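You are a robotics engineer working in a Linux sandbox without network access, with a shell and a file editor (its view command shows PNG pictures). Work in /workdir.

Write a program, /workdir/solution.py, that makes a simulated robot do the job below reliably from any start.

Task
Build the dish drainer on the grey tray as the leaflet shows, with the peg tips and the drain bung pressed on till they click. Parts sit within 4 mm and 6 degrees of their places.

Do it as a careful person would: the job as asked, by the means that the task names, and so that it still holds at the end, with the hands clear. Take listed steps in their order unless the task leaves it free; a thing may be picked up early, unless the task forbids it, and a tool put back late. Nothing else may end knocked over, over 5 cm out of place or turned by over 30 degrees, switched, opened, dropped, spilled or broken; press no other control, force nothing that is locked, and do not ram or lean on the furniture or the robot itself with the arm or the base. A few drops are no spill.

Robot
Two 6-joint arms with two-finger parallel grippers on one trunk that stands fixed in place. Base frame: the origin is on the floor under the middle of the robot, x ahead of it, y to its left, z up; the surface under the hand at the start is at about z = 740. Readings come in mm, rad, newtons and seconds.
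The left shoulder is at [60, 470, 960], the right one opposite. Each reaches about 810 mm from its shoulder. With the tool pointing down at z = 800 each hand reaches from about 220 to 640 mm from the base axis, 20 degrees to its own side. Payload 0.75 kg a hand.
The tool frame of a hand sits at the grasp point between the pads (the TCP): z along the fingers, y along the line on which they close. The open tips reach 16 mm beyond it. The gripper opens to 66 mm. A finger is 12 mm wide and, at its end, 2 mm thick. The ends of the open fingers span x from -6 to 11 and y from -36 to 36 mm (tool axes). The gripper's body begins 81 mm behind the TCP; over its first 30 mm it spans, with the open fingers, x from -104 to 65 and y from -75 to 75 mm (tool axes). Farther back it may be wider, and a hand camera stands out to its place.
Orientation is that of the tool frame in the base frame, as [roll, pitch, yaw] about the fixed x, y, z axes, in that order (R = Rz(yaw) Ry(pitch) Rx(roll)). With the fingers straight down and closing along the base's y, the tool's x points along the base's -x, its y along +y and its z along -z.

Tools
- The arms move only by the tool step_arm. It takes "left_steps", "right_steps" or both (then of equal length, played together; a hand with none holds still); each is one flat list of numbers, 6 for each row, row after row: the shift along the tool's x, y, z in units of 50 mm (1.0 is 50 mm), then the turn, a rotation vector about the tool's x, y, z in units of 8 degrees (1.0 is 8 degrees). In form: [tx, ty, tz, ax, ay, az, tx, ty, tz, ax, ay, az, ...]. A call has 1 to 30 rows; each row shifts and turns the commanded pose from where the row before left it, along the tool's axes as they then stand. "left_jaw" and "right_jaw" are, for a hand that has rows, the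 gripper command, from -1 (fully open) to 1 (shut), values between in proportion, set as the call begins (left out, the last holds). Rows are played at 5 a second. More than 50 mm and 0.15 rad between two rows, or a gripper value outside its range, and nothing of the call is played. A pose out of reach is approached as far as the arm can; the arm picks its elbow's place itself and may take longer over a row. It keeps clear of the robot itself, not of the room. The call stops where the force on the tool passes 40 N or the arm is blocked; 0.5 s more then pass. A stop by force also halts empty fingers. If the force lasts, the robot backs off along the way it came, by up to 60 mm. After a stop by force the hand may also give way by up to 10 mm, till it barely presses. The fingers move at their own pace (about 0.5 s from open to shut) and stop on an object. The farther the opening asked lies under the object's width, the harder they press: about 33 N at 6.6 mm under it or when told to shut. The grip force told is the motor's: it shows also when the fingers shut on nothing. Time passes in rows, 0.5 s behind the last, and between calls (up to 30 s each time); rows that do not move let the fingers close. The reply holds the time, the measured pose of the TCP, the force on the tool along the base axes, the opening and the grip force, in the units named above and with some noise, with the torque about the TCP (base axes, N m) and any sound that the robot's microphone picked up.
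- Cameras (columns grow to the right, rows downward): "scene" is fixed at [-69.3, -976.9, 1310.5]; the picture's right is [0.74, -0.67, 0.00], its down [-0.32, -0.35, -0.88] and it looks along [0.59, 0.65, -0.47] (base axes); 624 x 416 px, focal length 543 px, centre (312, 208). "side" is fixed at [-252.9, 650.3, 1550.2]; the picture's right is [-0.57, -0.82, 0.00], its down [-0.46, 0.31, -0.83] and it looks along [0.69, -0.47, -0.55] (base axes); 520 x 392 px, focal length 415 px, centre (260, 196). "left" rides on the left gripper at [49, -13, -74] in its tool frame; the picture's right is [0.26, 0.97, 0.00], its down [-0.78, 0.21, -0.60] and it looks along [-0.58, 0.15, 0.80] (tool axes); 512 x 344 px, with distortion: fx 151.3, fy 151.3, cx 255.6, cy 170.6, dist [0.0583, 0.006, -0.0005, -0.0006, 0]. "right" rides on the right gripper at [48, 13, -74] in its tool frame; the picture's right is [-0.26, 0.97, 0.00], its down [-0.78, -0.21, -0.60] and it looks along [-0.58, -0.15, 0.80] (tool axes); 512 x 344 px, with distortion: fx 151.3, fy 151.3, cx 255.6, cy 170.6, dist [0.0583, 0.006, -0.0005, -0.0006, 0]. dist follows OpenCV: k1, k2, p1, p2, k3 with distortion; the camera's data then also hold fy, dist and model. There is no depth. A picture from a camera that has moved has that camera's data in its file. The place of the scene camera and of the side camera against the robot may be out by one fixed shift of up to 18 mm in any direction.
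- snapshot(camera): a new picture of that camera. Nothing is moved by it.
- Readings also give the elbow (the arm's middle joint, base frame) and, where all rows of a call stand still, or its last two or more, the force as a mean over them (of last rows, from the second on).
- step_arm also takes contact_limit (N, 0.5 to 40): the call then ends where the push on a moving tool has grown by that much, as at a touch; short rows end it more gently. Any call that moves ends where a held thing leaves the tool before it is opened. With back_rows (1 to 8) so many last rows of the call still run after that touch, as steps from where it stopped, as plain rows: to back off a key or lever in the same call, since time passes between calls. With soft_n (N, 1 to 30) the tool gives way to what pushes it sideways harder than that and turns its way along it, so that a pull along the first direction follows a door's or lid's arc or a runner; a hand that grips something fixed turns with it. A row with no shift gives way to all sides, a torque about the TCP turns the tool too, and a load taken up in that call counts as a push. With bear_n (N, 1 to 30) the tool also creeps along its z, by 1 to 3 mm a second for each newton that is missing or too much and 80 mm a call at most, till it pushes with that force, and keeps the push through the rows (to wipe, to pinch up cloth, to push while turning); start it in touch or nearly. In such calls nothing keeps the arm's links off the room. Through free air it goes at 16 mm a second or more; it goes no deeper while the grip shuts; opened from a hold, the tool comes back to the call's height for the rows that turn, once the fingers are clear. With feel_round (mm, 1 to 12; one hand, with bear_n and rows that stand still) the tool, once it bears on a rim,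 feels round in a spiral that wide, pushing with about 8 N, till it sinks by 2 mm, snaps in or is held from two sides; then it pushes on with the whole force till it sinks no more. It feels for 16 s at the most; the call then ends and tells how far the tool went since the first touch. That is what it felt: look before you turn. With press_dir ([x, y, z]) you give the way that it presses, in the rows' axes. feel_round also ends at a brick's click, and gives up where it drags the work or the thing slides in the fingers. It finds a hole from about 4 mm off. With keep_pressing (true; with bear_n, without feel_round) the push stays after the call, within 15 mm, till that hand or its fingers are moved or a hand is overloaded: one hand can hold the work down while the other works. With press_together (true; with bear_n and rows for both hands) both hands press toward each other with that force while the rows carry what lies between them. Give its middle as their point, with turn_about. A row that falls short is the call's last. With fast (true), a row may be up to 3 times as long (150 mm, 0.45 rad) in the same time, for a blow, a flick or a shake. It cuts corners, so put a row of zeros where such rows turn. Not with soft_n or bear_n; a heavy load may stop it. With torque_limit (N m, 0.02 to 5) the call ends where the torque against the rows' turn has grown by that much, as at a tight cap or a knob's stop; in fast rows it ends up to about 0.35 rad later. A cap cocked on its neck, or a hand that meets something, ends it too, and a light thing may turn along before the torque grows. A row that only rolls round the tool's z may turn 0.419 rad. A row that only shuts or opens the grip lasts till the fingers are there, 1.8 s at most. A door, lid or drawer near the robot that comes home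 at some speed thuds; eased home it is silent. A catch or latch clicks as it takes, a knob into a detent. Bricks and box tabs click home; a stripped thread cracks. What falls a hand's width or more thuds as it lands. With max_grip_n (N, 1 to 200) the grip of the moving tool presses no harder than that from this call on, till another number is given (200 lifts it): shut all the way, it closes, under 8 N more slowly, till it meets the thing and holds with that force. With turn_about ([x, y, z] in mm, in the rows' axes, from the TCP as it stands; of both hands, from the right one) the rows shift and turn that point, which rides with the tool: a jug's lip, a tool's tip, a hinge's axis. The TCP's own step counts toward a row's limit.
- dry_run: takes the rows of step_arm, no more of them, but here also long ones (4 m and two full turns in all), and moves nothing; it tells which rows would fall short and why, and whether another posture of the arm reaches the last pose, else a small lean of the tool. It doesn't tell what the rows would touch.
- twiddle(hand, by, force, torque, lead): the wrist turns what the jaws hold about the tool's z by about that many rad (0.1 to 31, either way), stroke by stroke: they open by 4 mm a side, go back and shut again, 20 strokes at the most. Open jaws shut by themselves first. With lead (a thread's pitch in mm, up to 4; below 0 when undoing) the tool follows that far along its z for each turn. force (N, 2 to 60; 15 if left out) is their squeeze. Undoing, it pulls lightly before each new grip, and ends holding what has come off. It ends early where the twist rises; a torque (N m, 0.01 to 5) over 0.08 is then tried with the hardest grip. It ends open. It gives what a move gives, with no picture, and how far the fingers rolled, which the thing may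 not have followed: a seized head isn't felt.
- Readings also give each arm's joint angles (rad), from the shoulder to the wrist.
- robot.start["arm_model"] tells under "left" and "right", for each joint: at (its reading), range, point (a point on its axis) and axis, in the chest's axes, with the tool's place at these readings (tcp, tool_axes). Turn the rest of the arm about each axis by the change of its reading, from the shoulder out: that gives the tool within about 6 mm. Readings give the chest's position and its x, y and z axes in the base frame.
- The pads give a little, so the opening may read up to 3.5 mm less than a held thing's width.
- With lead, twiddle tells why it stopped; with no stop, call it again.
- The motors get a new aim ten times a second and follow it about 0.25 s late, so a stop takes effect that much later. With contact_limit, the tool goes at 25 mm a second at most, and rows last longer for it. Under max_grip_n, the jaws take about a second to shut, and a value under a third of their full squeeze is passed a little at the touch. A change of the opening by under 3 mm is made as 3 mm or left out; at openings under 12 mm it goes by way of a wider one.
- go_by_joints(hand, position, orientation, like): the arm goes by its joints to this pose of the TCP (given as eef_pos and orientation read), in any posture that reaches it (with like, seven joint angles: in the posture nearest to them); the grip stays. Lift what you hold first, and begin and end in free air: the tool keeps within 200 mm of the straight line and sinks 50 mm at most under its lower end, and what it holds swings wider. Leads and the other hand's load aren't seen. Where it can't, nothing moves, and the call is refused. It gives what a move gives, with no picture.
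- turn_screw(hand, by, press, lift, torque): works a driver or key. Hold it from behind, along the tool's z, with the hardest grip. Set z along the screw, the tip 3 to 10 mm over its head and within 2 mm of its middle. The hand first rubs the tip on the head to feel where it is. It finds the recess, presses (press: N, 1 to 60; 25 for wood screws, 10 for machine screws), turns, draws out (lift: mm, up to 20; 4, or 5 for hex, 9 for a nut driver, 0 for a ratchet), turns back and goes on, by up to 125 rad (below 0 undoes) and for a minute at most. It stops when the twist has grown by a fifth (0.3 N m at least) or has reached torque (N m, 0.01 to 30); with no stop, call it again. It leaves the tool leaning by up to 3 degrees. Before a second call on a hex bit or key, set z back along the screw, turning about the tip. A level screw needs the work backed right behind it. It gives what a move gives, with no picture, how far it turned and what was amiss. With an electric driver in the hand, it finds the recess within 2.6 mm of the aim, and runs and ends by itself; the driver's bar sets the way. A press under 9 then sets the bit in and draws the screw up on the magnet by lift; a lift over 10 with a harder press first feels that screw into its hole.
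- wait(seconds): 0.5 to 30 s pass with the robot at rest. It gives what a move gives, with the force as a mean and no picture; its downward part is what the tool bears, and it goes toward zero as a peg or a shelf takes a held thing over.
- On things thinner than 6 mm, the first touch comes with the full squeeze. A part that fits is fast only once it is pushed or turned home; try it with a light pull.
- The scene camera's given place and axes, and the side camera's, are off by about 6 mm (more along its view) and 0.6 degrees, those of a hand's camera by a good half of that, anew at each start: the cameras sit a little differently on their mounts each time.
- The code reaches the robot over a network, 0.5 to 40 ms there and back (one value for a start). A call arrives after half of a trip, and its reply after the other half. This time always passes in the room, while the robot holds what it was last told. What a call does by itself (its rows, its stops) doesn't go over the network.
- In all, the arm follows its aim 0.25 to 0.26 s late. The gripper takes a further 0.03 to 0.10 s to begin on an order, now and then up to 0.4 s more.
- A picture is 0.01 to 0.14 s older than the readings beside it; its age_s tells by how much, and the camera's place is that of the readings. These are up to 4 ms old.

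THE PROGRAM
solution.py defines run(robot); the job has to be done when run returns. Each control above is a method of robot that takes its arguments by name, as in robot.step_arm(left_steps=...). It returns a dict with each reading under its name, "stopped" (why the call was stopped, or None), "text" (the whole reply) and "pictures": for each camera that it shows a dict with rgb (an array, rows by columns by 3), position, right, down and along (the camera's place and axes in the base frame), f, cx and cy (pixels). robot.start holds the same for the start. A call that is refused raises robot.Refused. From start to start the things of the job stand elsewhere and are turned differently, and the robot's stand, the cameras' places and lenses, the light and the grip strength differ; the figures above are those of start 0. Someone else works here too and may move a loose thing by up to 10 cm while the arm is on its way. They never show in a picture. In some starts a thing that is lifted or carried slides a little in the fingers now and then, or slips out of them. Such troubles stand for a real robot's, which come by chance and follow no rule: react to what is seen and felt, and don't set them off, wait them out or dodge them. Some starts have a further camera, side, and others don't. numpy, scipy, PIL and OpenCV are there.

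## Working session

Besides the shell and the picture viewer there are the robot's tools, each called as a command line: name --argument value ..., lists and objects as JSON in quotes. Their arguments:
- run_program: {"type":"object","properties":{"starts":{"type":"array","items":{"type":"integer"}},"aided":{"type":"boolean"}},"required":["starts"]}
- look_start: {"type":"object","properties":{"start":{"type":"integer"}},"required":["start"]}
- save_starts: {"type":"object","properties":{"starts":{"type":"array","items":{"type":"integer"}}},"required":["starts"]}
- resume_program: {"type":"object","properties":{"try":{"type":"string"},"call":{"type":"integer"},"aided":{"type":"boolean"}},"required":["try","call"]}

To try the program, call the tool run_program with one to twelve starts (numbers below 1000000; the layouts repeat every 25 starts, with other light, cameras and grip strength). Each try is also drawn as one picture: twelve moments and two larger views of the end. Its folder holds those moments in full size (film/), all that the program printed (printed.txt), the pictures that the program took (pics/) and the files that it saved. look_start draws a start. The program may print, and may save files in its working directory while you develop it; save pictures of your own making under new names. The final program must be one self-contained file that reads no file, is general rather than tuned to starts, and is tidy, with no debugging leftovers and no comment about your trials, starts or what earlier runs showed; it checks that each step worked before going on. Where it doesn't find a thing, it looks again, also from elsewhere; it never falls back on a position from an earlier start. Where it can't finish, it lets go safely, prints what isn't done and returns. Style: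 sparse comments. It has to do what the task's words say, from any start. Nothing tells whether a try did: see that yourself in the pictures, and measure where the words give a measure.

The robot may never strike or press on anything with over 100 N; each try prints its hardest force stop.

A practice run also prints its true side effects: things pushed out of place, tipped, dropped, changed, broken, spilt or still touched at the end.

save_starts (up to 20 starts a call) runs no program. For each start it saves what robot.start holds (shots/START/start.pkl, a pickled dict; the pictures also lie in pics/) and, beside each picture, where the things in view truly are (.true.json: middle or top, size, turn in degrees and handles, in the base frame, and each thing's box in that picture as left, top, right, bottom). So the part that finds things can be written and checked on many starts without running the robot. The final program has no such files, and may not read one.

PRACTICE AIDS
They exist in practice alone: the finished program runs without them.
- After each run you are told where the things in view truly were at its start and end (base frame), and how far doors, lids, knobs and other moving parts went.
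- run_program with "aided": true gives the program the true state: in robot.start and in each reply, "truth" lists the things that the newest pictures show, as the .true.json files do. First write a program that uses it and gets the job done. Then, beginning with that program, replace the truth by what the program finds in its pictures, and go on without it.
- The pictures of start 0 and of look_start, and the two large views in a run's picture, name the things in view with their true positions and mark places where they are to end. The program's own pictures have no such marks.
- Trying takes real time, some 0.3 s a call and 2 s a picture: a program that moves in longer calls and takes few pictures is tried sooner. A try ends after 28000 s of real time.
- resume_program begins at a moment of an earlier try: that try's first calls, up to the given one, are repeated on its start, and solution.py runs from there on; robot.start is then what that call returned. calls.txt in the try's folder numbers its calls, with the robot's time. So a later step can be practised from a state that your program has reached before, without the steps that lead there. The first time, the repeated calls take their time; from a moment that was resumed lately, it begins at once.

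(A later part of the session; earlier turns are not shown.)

```bash
cd /workdir; wc -l dev/src/*; cat dev/src/b_shapes.py
```

```text
    84 dev/src/a_math.py
   239 dev/src/b_shapes.py
   383 dev/src/c_vision.py
    80 dev/src/d_links.py
   102 dev/src/e_find.py
   175 dev/src/f_arm.py
    31 dev/src/g_solid.py
   221 dev/src/h_world.py
   354 dev/src/i_plan.py
   242 dev/src/j_moves.py
   475 dev/src/k_job.py
  2386 total
FULL = 2 * np.pi
ANY, BRIGHT, DARK, WARM, PALE, COOL, GREEN, RED, LIT = range(9)
TINTS = np.array([[0, 0, 0], [1, 1, 1], [-1, -1, -1], [3, 1, -4], [4, 2.5, -1.5], [-1, -2, 3], [-3, 3, 0], [3, -3, 0]], np.float32) / 3


class Shape:
    """The edges of a thing that show in a picture, and the solids that hide what lies behind it.

    A mark is a point on an edge: place, direction, the two faces' normals, radius (on a rod's outline),
    length, and how the inside differs in colour across a crease and across the outline (LIT: the upper face is brighter).
    """

    def __init__(self, tint):
        self.tint, self.marks, self.rods = tint, np.zeros((0, 16)), np.zeros((0, 7))
        self.hulls, self.corners, self.probes = [], [], np.zeros((0, 4))

    @property
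    def middle(self):
        return (self.probes[:, :3].min(0) + self.probes[:, :3].max(0)) / 2

    @property
    def size(self):
        return np.ptp(self.probes[:, :3], axis=0).max()

    def probe(self, a, b, radius, spacing):
        """Balls along a line, by which the thing's distance from others is taken."""
        points = np.linspace(a, b, int(norm(b - a) / spacing) + 2)
        self.probes = np.unique(np.vstack([self.probes, np.c_[points, np.full(len(points), radius)].round(2)]), axis=0)

    def mark(self, points, along, face, other, radius, length, crease, outline):
        columns = [np.broadcast_to(v, points.shape) for v in (points, along, face, other)]
        rest = np.tile([radius, length, crease, self.tint if outline is None else outline], (len(points), 1))
        self.marks = np.vstack([self.marks, np.hstack(columns + [rest])])

    def line(self, a, b, face, other, count, crease=ANY, outline=None):
        a, b = np.array(a, float), np.array(b, float)
        along = unit(np.cross(face, other))
        share = (np.arange(count)[:, None] + 0.5) / count
        self.mark(a + (b - a) * share, along, face, other, 0, norm(b - a) / count, crease, outline)

    def ring(self, centre, radius, count, up=1, wall=1, crease=BRIGHT, outline=None, arc=(0, 2 * np.pi)):
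        """A round edge of a face that looks up or down; its wall looks outward (1) or inward (-1)."""
        angle = arc[0] + (np.arange(count) + 0.5) / count * (arc[1] - arc[0])
        out = np.c_[np.cos(angle), np.sin(angle), np.zeros(count)]
        other = out if wall > 0 else EZ * up
        self.mark(centre + radius * out, np.cross(EZ * up, out * wall), EZ * up, other, 0,
                  radius * (arc[1] - arc[0]) / count, crease, outline)

    def rod(self, a, b, radius, count, outline=None):
        a, b = np.array(a, float), np.array(b, float)
        self.rods = np.vstack([self.rods, np.r_[a, b, radius]])
        if radius < 6.5 and norm(b - a) > 8:
            self.probe(a + unit(b - a) * radius, b - unit(b - a) * radius, radius, 5)
        else:
            for angle in np.linspace(0, FULL, int(radius / 2) + 5, endpoint=False):
                out = radius * np.array([np.cos(angle), np.sin(angle), 0])
                self.probe(a + out, b + out, 0, 20)
        for side in (1, -1) if count else ():
            points = a + (b - a) * (np.arange(count)[:, None] + 0.5) / count
            self.mark(points, side * unit(b - a), 0, 0, radius, norm(b - a) / count, ANY, outline)

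    def hull(self, corners, spacing=20):
        corners = np.array(corners, float)
        planes = np.unique(ConvexHull(corners).equations.round(4), axis=0)
        self.corners.append(corners)
        self.hulls.append(planes)
        touching = np.abs(corners @ planes[:, :3].T + planes[:, 3]) < 0.05
        for i, j in itertools.combinations(range(len(corners)), 2):
            if (touching[i] & touching[j]).sum() > 1:
                self.probe(corners[i], corners[j], 0, spacing)

    def box(self, low, high, counts):
        self.hull(list(itertools.product(*zip(low, high))))
        for (i, j, k), si, sj in itertools.product(((2, 1, 0), (2, 0, 1), (0, 1, 2)), (0, 1), (0, 1)):
            a = np.array(low, float)
            a[i], a[j] = (low, high)[si][i], (low, high)[sj][j]
            b = a.copy()
            b[k] = high[k]
            self.line(a, b, np.eye(3)[i] * (2 * si - 1), np.eye(3)[j] * (2 * sj - 1), counts[k], LIT)

    def rounded(self, low, high, radius, z, counts, **style):
        (x0, y0), (x1, y1) = np.add(low, radius), np.subtract(high, radius)
        corners = np.array([(x1, y1, z), (x0, y1, z), (x0, y0, z), (x1, y0, z)], float)
        for i, out in enumerate((EY, -EX, -EY, EX)):
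            self.ring(corners[i], radius, 4, arc=(i * np.pi / 2, (i + 1) * np.pi / 2), **style)
            self.line(corners[i] + out * radius, corners[(i + 1) % 4] + out * radius, EZ, out, counts[i % 2], **style)


# The kit's measures. Places on the tray are from its middle, those on the bench from the middle of the packed hoops.
FLOOR, TRAY_HALF = 5.0, np.array([160, 110])
HOOP_RAIL_SEATS, PEG_RAIL_SEAT = np.array([(-36, -76, FLOOR), (-36, 20, FLOOR)]), np.array([0, 80, FLOOR])
CUP_SEAT, BUNG_SEAT = np.array([118, -58, FLOOR]), np.array([122, 28, FLOOR])
HOOP_RAIL_PINS, PEG_RAIL_PINS = (-104, 104), (-118, 118)
HOOP_HOLES, PEG_HOLES = range(-85, 86, 34), (-85, 0, 85)
HOOP_HALF, HOOP_TOP, HOOP_BEND, WIRE = 48, 88, 23.3, 3
MAT_LOW, MAT_HIGH = (-250.3, -749), (77.5, 129.5)
HOLDER_LOW, HOLDER_HIGH, HOLDER_Z = (-147.4, -104), (64.8, 104), 22
HOOP_SLOTS = [pose((0, y, 4)) for y in HOOP_HOLES]
PEG_SLOTS = [pose((-126, y, 4)) for y in (-65, 0, 65)]


def tray_shape():
    s = Shape(COOL)
    s.rounded(-TRAY_HALF, TRAY_HALF, 17.4, 15, (50, 34), crease=BRIGHT)
    s.hull(list(itertools.product((-156, 156), (-106, 106), (0, FLOOR))))
    pins = [seat + EX * x for x in HOOP_RAIL_PINS for seat in HOOP_RAIL_SEATS] + [PEG_RAIL_SEAT + EX * x for x in PEG_RAIL_PINS]
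    for pin in pins:
        s.rod(pin, pin + EZ * 12, 4.2, 5, ANY)
        s.ring(pin + EZ * 17, 3, 10, outline=BRIGHT)
    s.ring(CUP_SEAT + EZ * 13, 32.2, 60, outline=BRIGHT)
    s.ring(CUP_SEAT + EZ * 13, 28.7, 56, wall=-1)
    s.ring(BUNG_SEAT + EZ * 8.3, 8, 20, outline=BRIGHT)
    s.ring(BUNG_SEAT + EZ * 8.3, 4, 12, wall=-1)
    s.probes = np.vstack([s.probes, s.marks[:, :4] * [1, 1, 1, 0]])
    return s


def rail_shape(tint, length, width, height, holes, bore, pins):
    s = Shape(tint)
    s.box((-length / 2, -width / 2, 0), (length / 2, width / 2, height), (50, 5, 4))
    for x, radius in [(x, bore) for x in holes] + [(x, 4.63) for x in pins]:
        s.ring((x, 0, height), radius, 14, wall=-1)
    return s


def bench_shape(mat, holder):
    """The green mat, the packing block on it, or both."""
    s = Shape(PALE)
    if mat:
        s.rounded(MAT_LOW, MAT_HIGH, 15, 0, (55, 145), crease=BRIGHT, outline=GREEN)
    if holder:
        s.box((*HOLDER_LOW, 0), (*HOLDER_HIGH, HOLDER_Z), (40, 40, 4))
    if holder and not mat:
        for x, y in itertools.product((-HOOP_HALF, HOOP_HALF), HOOP_HOLES):
            s.ring((x, y, HOLDER_Z), 3.3, 10, wall=-1)
        for slot in PEG_SLOTS:
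            s.ring((*slot[:2, 3], HOLDER_Z), 6.3, 16, wall=-1)
    return s


def hoop_shape():
    s = Shape(ANY)
    bend = [(HOOP_HALF - HOOP_BEND * (1 - np.cos(a)), HOOP_TOP - HOOP_BEND * (1 - np.sin(a))) for a in np.linspace(0, np.pi / 2, 5)]
    half = [(HOOP_HALF, 2)] + bend
    path = half + [(-x, z) for x, z in half[::-1]]
    for (x0, z0), (x1, z1) in zip(path, path[1:]):
        s.rod((x0, 0, z0), (x1, 0, z1), WIRE, 24 if np.hypot(x1 - x0, z1 - z0) > 20 else 4)
    for x in (-HOOP_HALF, HOOP_HALF):
        s.ring((x, 0, 0.6), 1.9, 8, up=-1, crease=ANY)
        s.probe(np.array([x, 0, 3]), np.array([x, 0, 4]), WIRE, 5)
    return s


def stack_shape(tint, *steps):
    """A round thing from its steps: bottom, top, and the radius at each of the two."""
    s = Shape(tint)
    for z0, z1, r0, r1 in steps:
        count, inner = int(r0 * 1.2) + 16, ANY if z0 else None
        s.rod((0, 0, z0), (0, 0, z1), (r0 + r1) / 2, int((z1 - z0) / 3) + 1, inner)
        s.ring((0, 0, z0), r0, count, up=-1, crease=LIT, outline=inner)
        s.ring((0, 0, z1), r1, count, crease=LIT, outline=inner)
    return s


def finger_shape(side):
    """From the pad's plane; it looks toward -y if side is 1."""
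    s, flip = Shape(DARK), np.array([1, side, 1])
    tip, heel, back, knee = np.array([(4.7, 0, 16.4), (-4.7, 0, 14.7), (-29.4, 7.6, -60), (16.8, 24.3, -38)]) * flip
    thick = EY * side * 2.3
    s.hull([tip, heel, back, knee, tip + thick, heel + thick, flip * (18.7, 5.7, -40), flip * (-20, 25, -60)])
    s.hull([flip * (x, y, z) for x, z in ((18.7, -39), (25, -44), (27.5, -51), (25, -58), (19.5, -61), (-19, -60)) for y in (6, 24)])
    s.hull([flip * c for c in itertools.product((-20, 19.5), (7, 25), (-81, -60))])
    for a, b, out, count in ((tip + thick, blend_points(tip + thick, knee, 0.55), EY * side + EX, 16), (tip, heel, EZ, 4),
                             (heel, blend_points(heel, back, 0.85), -EX - EY * side, 20)):
        eye = np.array([48, -side * 20, -74]) - a
        along = unit(b - a) * np.sign(np.cross(b - a, eye) @ out)
        s.mark(a + (b - a) * (np.arange(count)[:, None] + 0.5) / count, along, unit(eye), unit(eye), 0, norm(b - a) / count, DARK, DARK)
    return s


def blocks_shape(spacing, *blocks):
    s = Shape(ANY)
    for spans in blocks:
        s.hull(list(itertools.product(*spans)), spacing)
    return s


def room_shape():
    """The table, the mat and the leaflet."""
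    s = blocks_shape(1e4, ((-330, 600), (-1200, 1200), (-60, TABLE_Z - MAT_Z)), (*zip(MAT_LOW, MAT_HIGH), (-20, 0)))
    s.hull([(x, y, z) for x, z in ((115, -10), (400, -10), (255, 280), (400, 280)) for y in (-480, 50)], 1e4)
    return s


def blend_points(a, b, share):
    return a + (b - a) * share


def make_shapes():
    cup = stack_shape(COOL, (0, 72, 28, 28))
    cup.ring((0, 0, 72), 25, 40, wall=-1)
    tip = stack_shape(RED, (0, 11.4, 10, 10), (11.4, 16, 10, 8))
    tip.ring((0, 0, 0), 6.3, 20, up=-1, wall=-1)
    bung = stack_shape(DARK, (0, 11, 12, 12), (11, 21.2, 5.9, 5.9))
    bung.ring((0, 0, 0), 8.3, 20, up=-1, wall=-1)
    peg = stack_shape(ANY, (0, 117.3, 6, 6))
    peg.marks[peg.marks[:, 2] == 0, 15] = WARM
    return {
        'bench': bench_shape(True, True), 'mat': bench_shape(True, False), 'holder': bench_shape(False, True),
        'tray': tray_shape(), 'hoop': hoop_shape(), 'peg': peg, 'cup': cup, 'tip': tip, 'bung': bung,
        'hoop rail': rail_shape(PALE, 230, 22, 22, HOOP_HOLES, 3.2, HOOP_RAIL_PINS),
        'peg rail': rail_shape(WARM, 260, 26, 24, PEG_HOLES, 6.2, PEG_RAIL_PINS),
        'strainer': stack_shape(ANY, (0, 4, 24, 24), (4, 78.7, 3.9, 3.9), (78.7, 87.6, 8.1, 8.1)),
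        'finger+': finger_shape(1), 'finger-': finger_shape(-1), 'room': room_shape(),
        'rim': blocks_shape(1e4, *[((-160, 160), (105 * side, 110 * side), (0, 15)) for side in (1, -1)],
                            *[((155 * side, 160 * side), (-110, 110), (0, 15)) for side in (1, -1)]),
        'stand': blocks_shape(1e4, ((-200, 195), (-660, 660), (600, 840))),
        'forearm': blocks_shape(40, ((-42, 42), (-45, 45), (-30, 300))),
        'palm': blocks_shape(25, ((-36, 27), (-78, 78), (-120, -79)), ((-110, -30), (-28, 28), (-160, -100)),
                             ((20, 68), (-32, 32), (-100, -65)), ((-42, 42), (-45, 45), (-245, -120)))}


SHAPES = make_shapes()


def squeezed(kind, share):
    """The shape of a soft round thing that is pressed along y to that share of its width."""
    shape = copy.deepcopy(SHAPES[kind])
    shape.marks[:, [1, 4, 12]] *= share
    shape.rods[:, 6] *= share
    return shape


def placed(kind, T, margin=0):
    return SimpleNamespace(T=T, shape=SHAPES[kind], margin=margin)


def hand_parts(opening, T=np.eye(4), margin=0):
    return [placed(kind, T @ pose(EY * side * opening / 2), margin) for kind, side in (('palm', 0), ('finger+', 1), ('finger-', -1))]
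```

```bash
cd /workdir; cat dev/src/a_math.py dev/src/c_vision.py
```

```text
"""Builds the dish drainer: rails, hoops, pegs, tips, bung, cup and strainer, in the leaflet's order.

The hand cameras are matched against models of the parts. One filter keeps the poses of all things
and the errors of both arms, so every grasp and fit is aimed by what the last picture showed.
Lengths are in mm and angles in rad.
"""
import collections
import contextlib
import copy
import functools
import itertools
from types import SimpleNamespace

import cv2
import numpy as np
from scipy.spatial import ConvexHull
from scipy.spatial.transform import Rotation

EX, EY, EZ = np.eye(3)
DEG = np.pi / 180
TABLE_Z, MAT_Z = 740.0, 750.0
inv = np.linalg.inv


def dot(a, b):
    return np.einsum('...i,...i->...', a, b)


def norm(v):
    return np.sqrt(dot(v, v))


def unit(v):
    return v / np.maximum(norm(v), 1e-9)[..., None]


def cross(a, b):
    return a[..., [1, 2, 0]] * b[..., [2, 0, 1]] - a[..., [2, 0, 1]] * b[..., [1, 2, 0]]


def pose(p=(0, 0, 0), turn=(0, 0, 0)):
    """Poses from positions and rotation vectors, single or stacked."""
    p, turn = np.asarray(p, float), np.array(turn, float)
    T = np.zeros(max(p.shape[:-1], turn.shape[:-1]) + (4, 4))
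    T[..., :3, :3] = cv2.Rodrigues(turn)[0] if turn.ndim == 1 else Rotation.from_rotvec(turn).as_matrix()
    T[..., :3, 3] = p
    T[..., 3, 3] = 1
    return T


def from_axes(p, *axes):
    T = pose(p)
    u, _, v = np.linalg.svd(np.column_stack(axes))
    T[:3, :3] = u @ v
    return T


def spin(turn, about=(0, 0, 0)):
    T = pose(about, turn)
    T[..., :3, 3] -= T[..., :3, :3] @ about
    return T


def rotvec(T):
    return Rotation.from_matrix(T[..., :3, :3]).as_rotvec()


def carry(T, points):
    return points @ np.swapaxes(T[..., :3, :3], -1, -2) + (T[..., None, :3, 3] if T.ndim > 2 else T[:3, 3])


def offset(a, b):
    """The shift and the turn that lead from pose a to pose b."""
    return b[:3, 3] - a[:3, 3], rotvec(b @ inv(a))


def blend(a, b, share):
    shift, turn = offset(a, b)
    return pose(shift * share) @ spin(turn * share, a[:3, 3]) @ a


def screw(axes, through):
    """Twists (velocity at the origin, then spin) of unit turns about the axes, as columns."""
    return np.vstack([cross(through, axes).T, axes.T])
SWELL = 0.3  # pixels by which blur and light can make a thing look stouter or slimmer
USUAL = {'mat': 0.78, 'holder': 0.72, 'tray': 0.66, 'hoop rail': 0.78, 'peg rail': 0.78, 'hoop': 0.54, 'peg': 0.58,
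         'tip': 0.72, 'bung': 0.6, 'cup': 0.7, 'strainer': 0.6, 'finger+': 0.8, 'finger-': 0.8}


def outline(marks, eye, up):
    """Where the marks lie as seen from the eye, their outward directions, their tints and how plainly they face it."""
    points, along, radius = marks[:, :3], marks[:, 3:6], marks[:, 12]
    sight = eye[..., None, :] - points
    across = sight - along * dot(sight, along)[..., None]
    slants = np.array([dot(unit(sight), marks[:, k:k + 3]) for k in (6, 9)])
    first, second = slants > 0.04
    plain = np.where((slants > 0.04) & (slants < 0.15), 0.3, 1).prod(0)
    lean, across = np.minimum(radius / np.maximum(norm(across), 1e-6), 1)[..., None], unit(across)
    points = points + radius[:, None] * (across * lean + cross(along, across) * np.sqrt(1 - lean ** 2))
    along = np.where((first | (radius > 0))[..., None], along, -along)
    tint = np.where(first & second, marks[:, 14], marks[:, 15]).astype(int)
    light = first * (up @ marks[:, 6:9].T) - second * (up @ marks[:, 9:12].T)
    tint = np.where(tint == LIT, BRIGHT * (light > 0.4) + DARK * (light < -0.4), tint)
    tint[(tint == PALE) & (np.abs(light) < 0.7)] = WARM
    return points, along, tint, plain * (first | second | ((radius > 0) & (lean[..., 0] < 0.85)))


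def hidden(eye, points, things):
    """Which points have a solid between them and the eye."""
    far = norm(points - eye)
    rays = (points - eye) / far[:, None]
    result = np.zeros(len(points), bool)
    rods = [np.zeros((0, 8))]
    if not len(points):
        return result
    for thing in things:
        T, grow = thing.T, thing.margin
        for planes in thing.shape.hulls:
            normals = planes[:, :3] @ T[:3, :3].T
            height = normals @ (eye - T[:3, 3]) + planes[:, 3] - grow
            rate = normals @ rays.T + 1e-9
            meets = -height[:, None] / rate
            enter = np.where(rate < 0, meets, 0).max(0)
            result |= (enter < np.where(rate > 0, meets, 1e9).min(0)) & (enter < far - 0.5)
        own = thing.shape.rods
        if len(own):
            rods.append(np.hstack([carry(T, own[:, :3]), carry(T, own[:, 3:6]), own[:, 6:] * (1, 0) + grow]))
    rods = np.vstack(rods)
    length, axis = norm(rods[:, 3:6] - rods[:, :3]), unit(rods[:, 3:6] - rods[:, :3])
    height = dot(eye - rods[:, :3], axis)
    aside = eye - rods[:, :3] - axis * height[:, None]
    rate, b = rays @ axis.T + 1e-9, rays @ aside.T
    a = 1 - rate * rate + 1e-9
    root = b * b - a * (dot(aside, aside) - rods[:, 6] ** 2)
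    i, j = np.nonzero(root > 0)
    a, b, root = a[i, j], b[i, j], np.sqrt(root[i, j])
    ends = np.array([-rods[j, 7] - height[j], length[j] + rods[j, 7] - height[j]]) / rate[i, j]
    enter, leave = np.maximum((-b - root) / a, ends.min(0)), np.minimum((root - b) / a, ends.max(0))
    result[i[(enter < leave) & (leave > 0) & (enter < far[i] - 0.5)]] = True
    return result


def edge_strength(change, tint):
    """From 0 to 1: how much a relative change of colour, going outward, is like the expected edge."""
    size = np.sqrt(np.abs(2 * dot(change, change) - 5 * dot(change, TINTS[BRIGHT]) ** 2))
    agrees = np.clip(0.5 - dot(change, TINTS[tint]) / (0.25 * size + 0.004), 0.1, 1)
    return size ** 2 / (size ** 2 + 0.035 ** 2) * np.where(tint == ANY, np.float32(0.8), agrees)


@functools.lru_cache(4)
def smoothed(view):
    return cv2.GaussianBlur(view.rgb.astype(np.float32), (0, 0), 0.55)


@functools.lru_cache(4)
def slopes(view, blur):
    soft = cv2.GaussianBlur(np.log(smoothed(view) + 40), (0, 0), blur)
    return [cv2.Sobel(soft, cv2.CV_32F, i, 1 - i, ksize=1, scale=0.2 + 0.25 * blur) for i in (1, 0)]


class View:
    """One picture; its camera is a frame of the map."""

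    def __init__(self, picture, camera):
        self.camera, self.rgb = camera, picture['rgb']
        self.focal = np.array([picture['f'], picture.get('fy', picture['f'])])
        self.centre = np.array([picture['cx'], picture['cy']])
        self.lens = np.array(picture.get('dist', np.zeros(5)), float)
        self.clear = np.pad(np.ones(np.subtract(self.rgb.shape[:2], 6), np.uint8), 3)
        self.fingers, self.blockers = [], []

    def frozen(self, ground, explained):
        """The same picture, with the camera fixed to the ground and with the fingers and the explained pixels struck out."""
        result = copy.copy(self)
        result.camera, result.clear = Fixture(ground, self.camera.T), self.clear.copy()
        result.fingers = [placed(finger.kind, finger.T, finger.margin) for finger in self.fingers]
        result.clear[tuple(explained.round().astype(int).T[::-1])] = 0
        for finger in self.fingers:
            for corners in finger.shape.corners:
                points = carry(inv(self.camera.T) @ finger.T, (corners[:, None] + corners).reshape(-1, 3) / 2)
                outline_pixels = cv2.convexHull(self.project(points[points[:, 2] > 5]).clip(-999, 999).astype(np.int32))
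                cv2.fillConvexPoly(result.clear, outline_pixels, 0)
        result.clear = cv2.erode(result.clear, np.ones((7, 7), np.uint8))
        return result

    def project(self, points):
        """Pixels of points given in the camera's frame."""
        depth = np.maximum(points[..., 2], 1e-3)
        x, y = np.clip(points[..., 0] / depth, -4, 4), np.clip(points[..., 1] / depth, -4, 4)
        r = x * x + y * y
        k1, k2, p1, p2, _ = self.lens.tolist()
        gain = 1 + r * (k1 + r * k2) + 2 * p1 * y + 2 * p2 * x
        (fx, fy), (cx, cy) = self.focal.tolist(), self.centre.tolist()
        return np.stack([(x * gain + p2 * r) * fx + cx, (y * gain + p1 * r) * fy + cy], -1)

    def contains(self, pixels):
        found = cv2.remap(self.clear, np.array(pixels, np.float32, ndmin=3), None, cv2.INTER_NEAREST) if pixels.size else np.zeros(0)
        return found.reshape(pixels.shape[:-1]) > 0

    def trace(self, marks, relative):
        """Marks of a thing at poses relative to the camera: points, pixels, outward normals, weights and tints."""
        eye = -dot(np.swapaxes(relative[..., :3, :3], -1, -2), relative[..., None, :3, 3])
        points, along, tint, facing = outline(marks, eye, self.camera.T[2, :3] @ relative[..., :3, :3])
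        seen = carry(relative, points)
        pixels = self.project(seen)
        step = (self.project(carry(relative, points + along * 0.1)) - pixels) * 10
        weight = np.minimum(norm(step) * marks[:, 13] / 3, 1) * facing * (self.contains(pixels) & (seen[..., 2] > 8))
        return seen, pixels, unit(step)[..., ::-1] * [-1, 1], weight, tint

    def pushes(self, seen, pixels, normals):
        """How far outward the marks move in the picture for a shift along each of the camera's axes."""
        return np.stack([dot(self.project(seen + axis * 0.05) - pixels, normals) / 0.05 for axis in np.eye(3)], 1)

    def nearest_edges(self, pixels, normals, tint, spread):
        """For each mark: how far outward the likeliest edge lies, and its strength."""
        reach = np.ceil(2.5 * spread.max()) + 1
        steps = np.arange(-reach, reach + 0.1, 0.5)
        grid = pixels[:, None] + normals[:, None] * steps[:, None]
        sideways = (normals[:, ::-1] * [-0.9, 0.9])[:, None]
        profile = sum(cv2.remap(smoothed(self), (grid + k * sideways).astype(np.float32), None, cv2.INTER_CUBIC,
                                borderMode=cv2.BORDER_REPLICATE) for k in (-1, 0, 1)) / 3
        change, steps = profile[:, 2:] - profile[:, :-2], steps[1:-1]
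        size = norm(change)
        worth = edge_strength(change / (profile[:, 1:-1] + 40), tint[:, None])
        worth[:, 1:-1] *= (size[:, 1:-1] >= size[:, :-2]) & (size[:, 1:-1] > size[:, 2:])
        best = np.argmax((worth * np.exp(-0.5 * (steps / spread[:, None]) ** 2))[:, 1:-1], axis=1) + 1
        rows = np.arange(len(best))
        a, b, c = (size[rows, best + k] for k in (-1, 0, 1))
        return steps[best] + 0.25 * np.clip((a - c) / np.minimum(a - 2 * b + c, -1e-6), -1, 1), worth[rows, best]

    def response(self, pixels, normals, tint, blur):
        """Edge strength right at the pixels, in the picture blurred so far."""
        gx, gy = (cv2.remap(g, pixels.astype(np.float32), None, cv2.INTER_LINEAR) for g in slopes(self, blur))
        nx, ny = normals[..., :1].astype(np.float32), normals[..., 1:].astype(np.float32)
        across, along = gx * nx + gy * ny, gx * ny - gy * nx
        return edge_strength(across, tint) / (1 + 4 * dot(along, along) / (dot(across, across) + 1e-9))

    def darkness(self, thing):
        """From 0 to 1: how much of a thing's inside is far darker than the picture's bright parts."""
        shape = thing.shape
        pixels = self.project(carry(inv(self.camera.T) @ thing.T, blend_points(shape.middle, shape.probes[:, :3], 0.5)))
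        inner = cv2.remap(smoothed(self), np.float32([pixels]), None, cv2.INTER_LINEAR, borderMode=cv2.BORDER_REPLICATE).max(-1)
        return np.clip(4 - 5 * inner / np.percentile(self.rgb[:120:4, ::4].max(-1), 80), 0, 1).mean()

    def votes(self, kind, T, shifts, blur):
        """The summed edge strength of a thing at pose T, for each shift, and how much of it showed."""
        back, shape = inv(self.camera.T), SHAPES[kind]
        seen, pixels, normals, weight, tint = self.trace(shape.marks[::2], back @ T)
        shown = (weight > 0) & ~hidden(0 * EZ, seen, [placed(kind, back @ T, -0.3)])
        if not shown.any():
            return np.zeros(len(shifts)), 0
        centre = carry(T, shape.middle)
        moves = self.project(carry(back, centre + shifts)) - self.project(carry(back, centre))
        return self.response(pixels[shown] + moves[:, None], normals[shown], tint[shown], blur) @ weight[shown], weight[shown].sum()


class Fixture:
    """A pose that goes with a frame and has no errors of its own."""

    def __init__(self, parent, T):
        self.parent, self.local, self.twists = parent, inv(parent.T) @ T, parent.twists

    @property
    def T(self):
        return self.parent.T @ self.local


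class Frame:
    """A pose in a parent frame, with six error states in the map: shifts and turns about a pivot."""
    shape, margin = None, -0.3

    def __init__(self, chart, parent, local, sigma):
        self.chart, self.states = chart, chart.allot(6)
        self.attach(parent, local, sigma)

    def attach(self, parent, local, sigma, pivot=None):
        self.parent, self.local = parent, local
        self.pivot = np.zeros(3) if pivot is None else carry(inv(local), np.asarray(pivot, float))
        self.chart.reset(self.states, sigma)

    @property
    def T(self):
        return self.local if self.parent is None else self.parent.T @ self.local

    def twists(self):
        """The frame's twist in the world for each state of the map."""
        if self.parent is None:
            result, axes = np.zeros((6, len(self.chart.cov))), np.eye(3)
        else:
            result, axes = self.parent.twists(), self.parent.T[:3, :3].T
        result[:3, self.states[:3]] = axes.T
        result[:, self.states[3:]] = screw(axes, carry(self.T, self.pivot))
        return result

    def correct(self, change):
        move = spin(change[3:], carry(self.local, self.pivot))
        move[:3, 3] += change[:3]
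        self.local = move @ self.local

    def loosen(self, sigma):
        self.chart.cov[self.states, self.states] += np.square(sigma)


class Thing(Frame):
    def __init__(self, chart, kind, parent, local, sigma):
        super().__init__(chart, parent, local, sigma)
        self.kind, self.shape = kind, SHAPES[kind]
        self.match = self.shown = 0
        self.lost, self.level = False, 1
        chart.things.append(self)


class Chart:
    """The map: frames, their joint covariance, and how a picture corrects them."""

    def __init__(self):
        self.cov, self.owners, self.things = np.zeros((0, 0)), [], []
        self.random = np.random.default_rng(0)

    def allot(self, count):
        first = len(self.cov)
        self.cov = np.pad(self.cov, (0, count))
        return np.arange(first, first + count)

    def reset(self, states, sigma):
        self.cov[states, :] = self.cov[:, states] = 0
        self.cov[states, states] = np.square(sigma)

    def shift(self, change):
        for owner in self.owners + self.things:
            if change[owner.states].any():
                owner.correct(change[owner.states])

    def save(self):
        return self.cov.copy(), [(owner, dict(vars(owner))) for owner in self.owners + self.things]

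    def restore(self, saved):
        self.cov = saved[0].copy()
        for owner, values in saved[1]:
            vars(owner).update(values)

    def register(self, view, things, good=0.85, least=0.62, tries=3):
        """Fits things whose common place in the picture is unsure; keeps the best of some tries, if any will do."""
        before = best = self.save()
        for attempt in range(tries + 1):
            self.restore(before)
            self.fit(view, things, self.search(view, things, 700 * attempt) if attempt else None, (4, 3, 2, 1.5, 1.2, 1, 1))
            if quality(things) > least:
                best, least = self.save(), quality(things) + 0.02
            if least > good:
                break
        self.restore(best)
        return best is not before

    def relative_twists(self, view, thing):
        """How the thing moves in the camera's frame with each state."""
        back = inv(view.camera.T)
        adjoint = np.zeros((6, 6))
        adjoint[:3, :3] = adjoint[3:, 3:] = back[:3, :3]
        adjoint[:3, 3:] = cross(back[:3, 3], back[:3, :3].T).T
        return adjoint @ (thing.twists() - view.camera.twists())

    def visible(self, view, things):
        """For each thing, the marks that should show."""
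        camera = view.camera.T
        traces = [view.trace(t.shape.marks, inv(camera) @ t.T) for t in things]
        points = np.vstack([tr[0][tr[3] > 0] for tr in traces])
        owner = np.concatenate([np.full((tr[3] > 0).sum(), t.margin > 0) for t, tr in zip(things, traces)])
        covered = np.zeros(len(points), bool)
        solid = [t for t in self.things if t.margin < 0 and (t in things or not t.lost)]
        covered[~owner] = hidden(camera[:3, 3], carry(camera, points[~owner]), solid + view.fingers + view.blockers)
        covered[owner] = hidden(camera[:3, 3], carry(camera, points[owner]), solid)
        result, first = {}, 0
        for thing, tr in zip(things, traces):
            marks = thing.shape.marks[tr[3] > 0]
            result[thing], first = marks[~covered[first:first + len(marks)]], first + len(marks)
        return result

    def search(self, view, things, count=1200):
        """Moves the things together to where their edges agree best, as far as their uncertainty allows."""
        camera = inv(view.camera.T)
        traces = [view.trace(m, camera @ t.T) for t, m in self.visible(view, things).items()]
        seen, pixels, normals, weight, tint = (np.concatenate(x) for x in zip(*traces))
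        if len(seen) < 12 or weight.sum() < 3:
            return
        pick = self.random.choice(len(seen), min(160, (weight > 0).sum()), replace=False, p=weight / weight.sum())
        twists, middle = self.relative_twists(view, things[0]), seen[pick].mean(0)
        twists[:3] += cross(twists[3:].T, middle).T
        cov = twists @ self.cov @ twists.T + np.diag([1e-4] * 3 + [1e-9] * 3)
        root = np.linalg.cholesky(cov)

        def place(draws):
            moves = draws @ root.T
            return view.project(carry(np.float32(pose(moves[:, :3] + middle, moves[:, 3:])), np.float32(seen[pick] - middle)))

        draws = self.random.normal(size=(count, 6))
        spread = np.median(norm(place(draws[:30]) - pixels[pick]))
        for blur in (5, 3.5, 2.4, 1.6, 1.1, 0.8, 0.8):
            if blur > max(0.6 * spread, 1.1):
                continue
            at = place(draws)
            score = np.where(view.contains(at), view.response(at, normals[pick], tint[pick], blur), 0.25).mean(1)
            best = draws[np.argsort(0.004 * dot(draws, draws) - score)[:count // 40]]
            parents = best[self.random.integers(len(best), size=(2, count // 2))]
            draws = parents[0] + self.random.normal(size=(count // 2, 1)) * 0.25 * (parents[1] - parents[0])
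            draws += self.random.normal(size=draws.shape) * self.random.uniform(0.2, 1.5, (len(draws), 1)) * min(blur / spread, 0.6)
            draws[:len(best)] = best
        moved = self.cov @ twists.T @ np.linalg.solve(cov, root @ best[0])
        self.shift(moved)
        return moved

    def fit(self, view, things=None, moved=None, spreads=(2.5, 2, 1.5, 1.2, 1, 1), keep=True):
        """Corrects the map by the picture's edges. Each thing is told how much of it showed and matched."""
        things = self.things if things is None else things
        moved = np.zeros(len(self.cov)) if moved is None else moved
        for turn, spread in enumerate(spreads):
            if turn in (0, len(spreads) - 2):
                for thing in things:
                    thing.match = thing.shown = 0
                shown = {t: m for t, m in self.visible(view, things).items() if len(m) > 5}
                if not shown:
                    return
                twists = np.array([self.relative_twists(view, t) for t in shown])
                active = np.flatnonzero(twists.any(axis=(0, 1)))
                twists, size, cov = twists[..., active], len(active), self.cov[:, active]
            camera = inv(view.camera.T)
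            traces = [view.trace(m, camera @ t.T) for t, m in shown.items()]
            seen, pixels, normals, weight, tint = (np.concatenate(x) for x in zip(*traces))
            gap, strength = view.nearest_edges(pixels, normals, tint, np.full(len(pixels), spread))
            push = view.pushes(seen, pixels, normals)
            rows = np.hstack([push, cross(seen, push)])
            ends = np.cumsum([0] + [len(m) for m in shown.values()])
            change = np.zeros(len(moved))
            for _ in range(2):
                info, pull = np.zeros((size, size)), np.zeros(size)
                for thing, A, a, b in zip(shown, twists, ends, ends[1:]):
                    J, w = rows[a:b], weight[a:b]
                    miss = gap[a:b] - J @ (A @ change[active])
                    thing.shown, ways = w.sum(), w[:, None] * shown[thing][:, 3:6] ** 2
                    ways *= (ways.sum(0) + 3) ** -0.5
                    thing.match = (strength[a:b] * np.exp(-(miss / 0.9) ** 2)) @ ways.sum(1) / max(ways.sum(), 1e-6)
                    w = w * strength[a:b] / (1 + (miss / (0.7 * spread)) ** 2) ** 2 / 0.8 ** 2
                    weighted = (J - w @ J / (w.sum() + SWELL ** -2)).T * w
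                    own = weighted @ J
                    slack = np.hstack([np.eye(6, 3) * 0.15, screw(np.eye(3), seen[a:b].mean(0)) * 0.001])
                    damp = inv(np.eye(6) + own @ slack @ slack.T)
                    info += A.T @ (damp @ own) @ A
                    pull += A.T @ (damp @ weighted @ gap[a:b])
                shrink = np.eye(size) + info @ cov[active]
                change = cov @ np.linalg.solve(shrink, pull + info @ moved[active]) - moved
            self.shift(change)
            moved = moved + change
        if keep:
            drop = cov @ np.linalg.solve(shrink, info) @ cov.T
            self.cov = self.cov - (drop + drop.T) / 2


def moved_marks(marks, T):
    result = marks.copy()
    result[:, :3] = carry(T, marks[:, :3])
    result[:, 3:12] = (marks[:, 3:12].reshape(-1, 3, 3) @ T[:3, :3].T).reshape(-1, 9)
    return result


def quality(things):
    """How well the things matched, where 1 is usual."""
    return sum(t.match * t.shown / (USUAL[t.kind] * t.level) for t in things) / (sum(t.shown for t in things) + 3)
```

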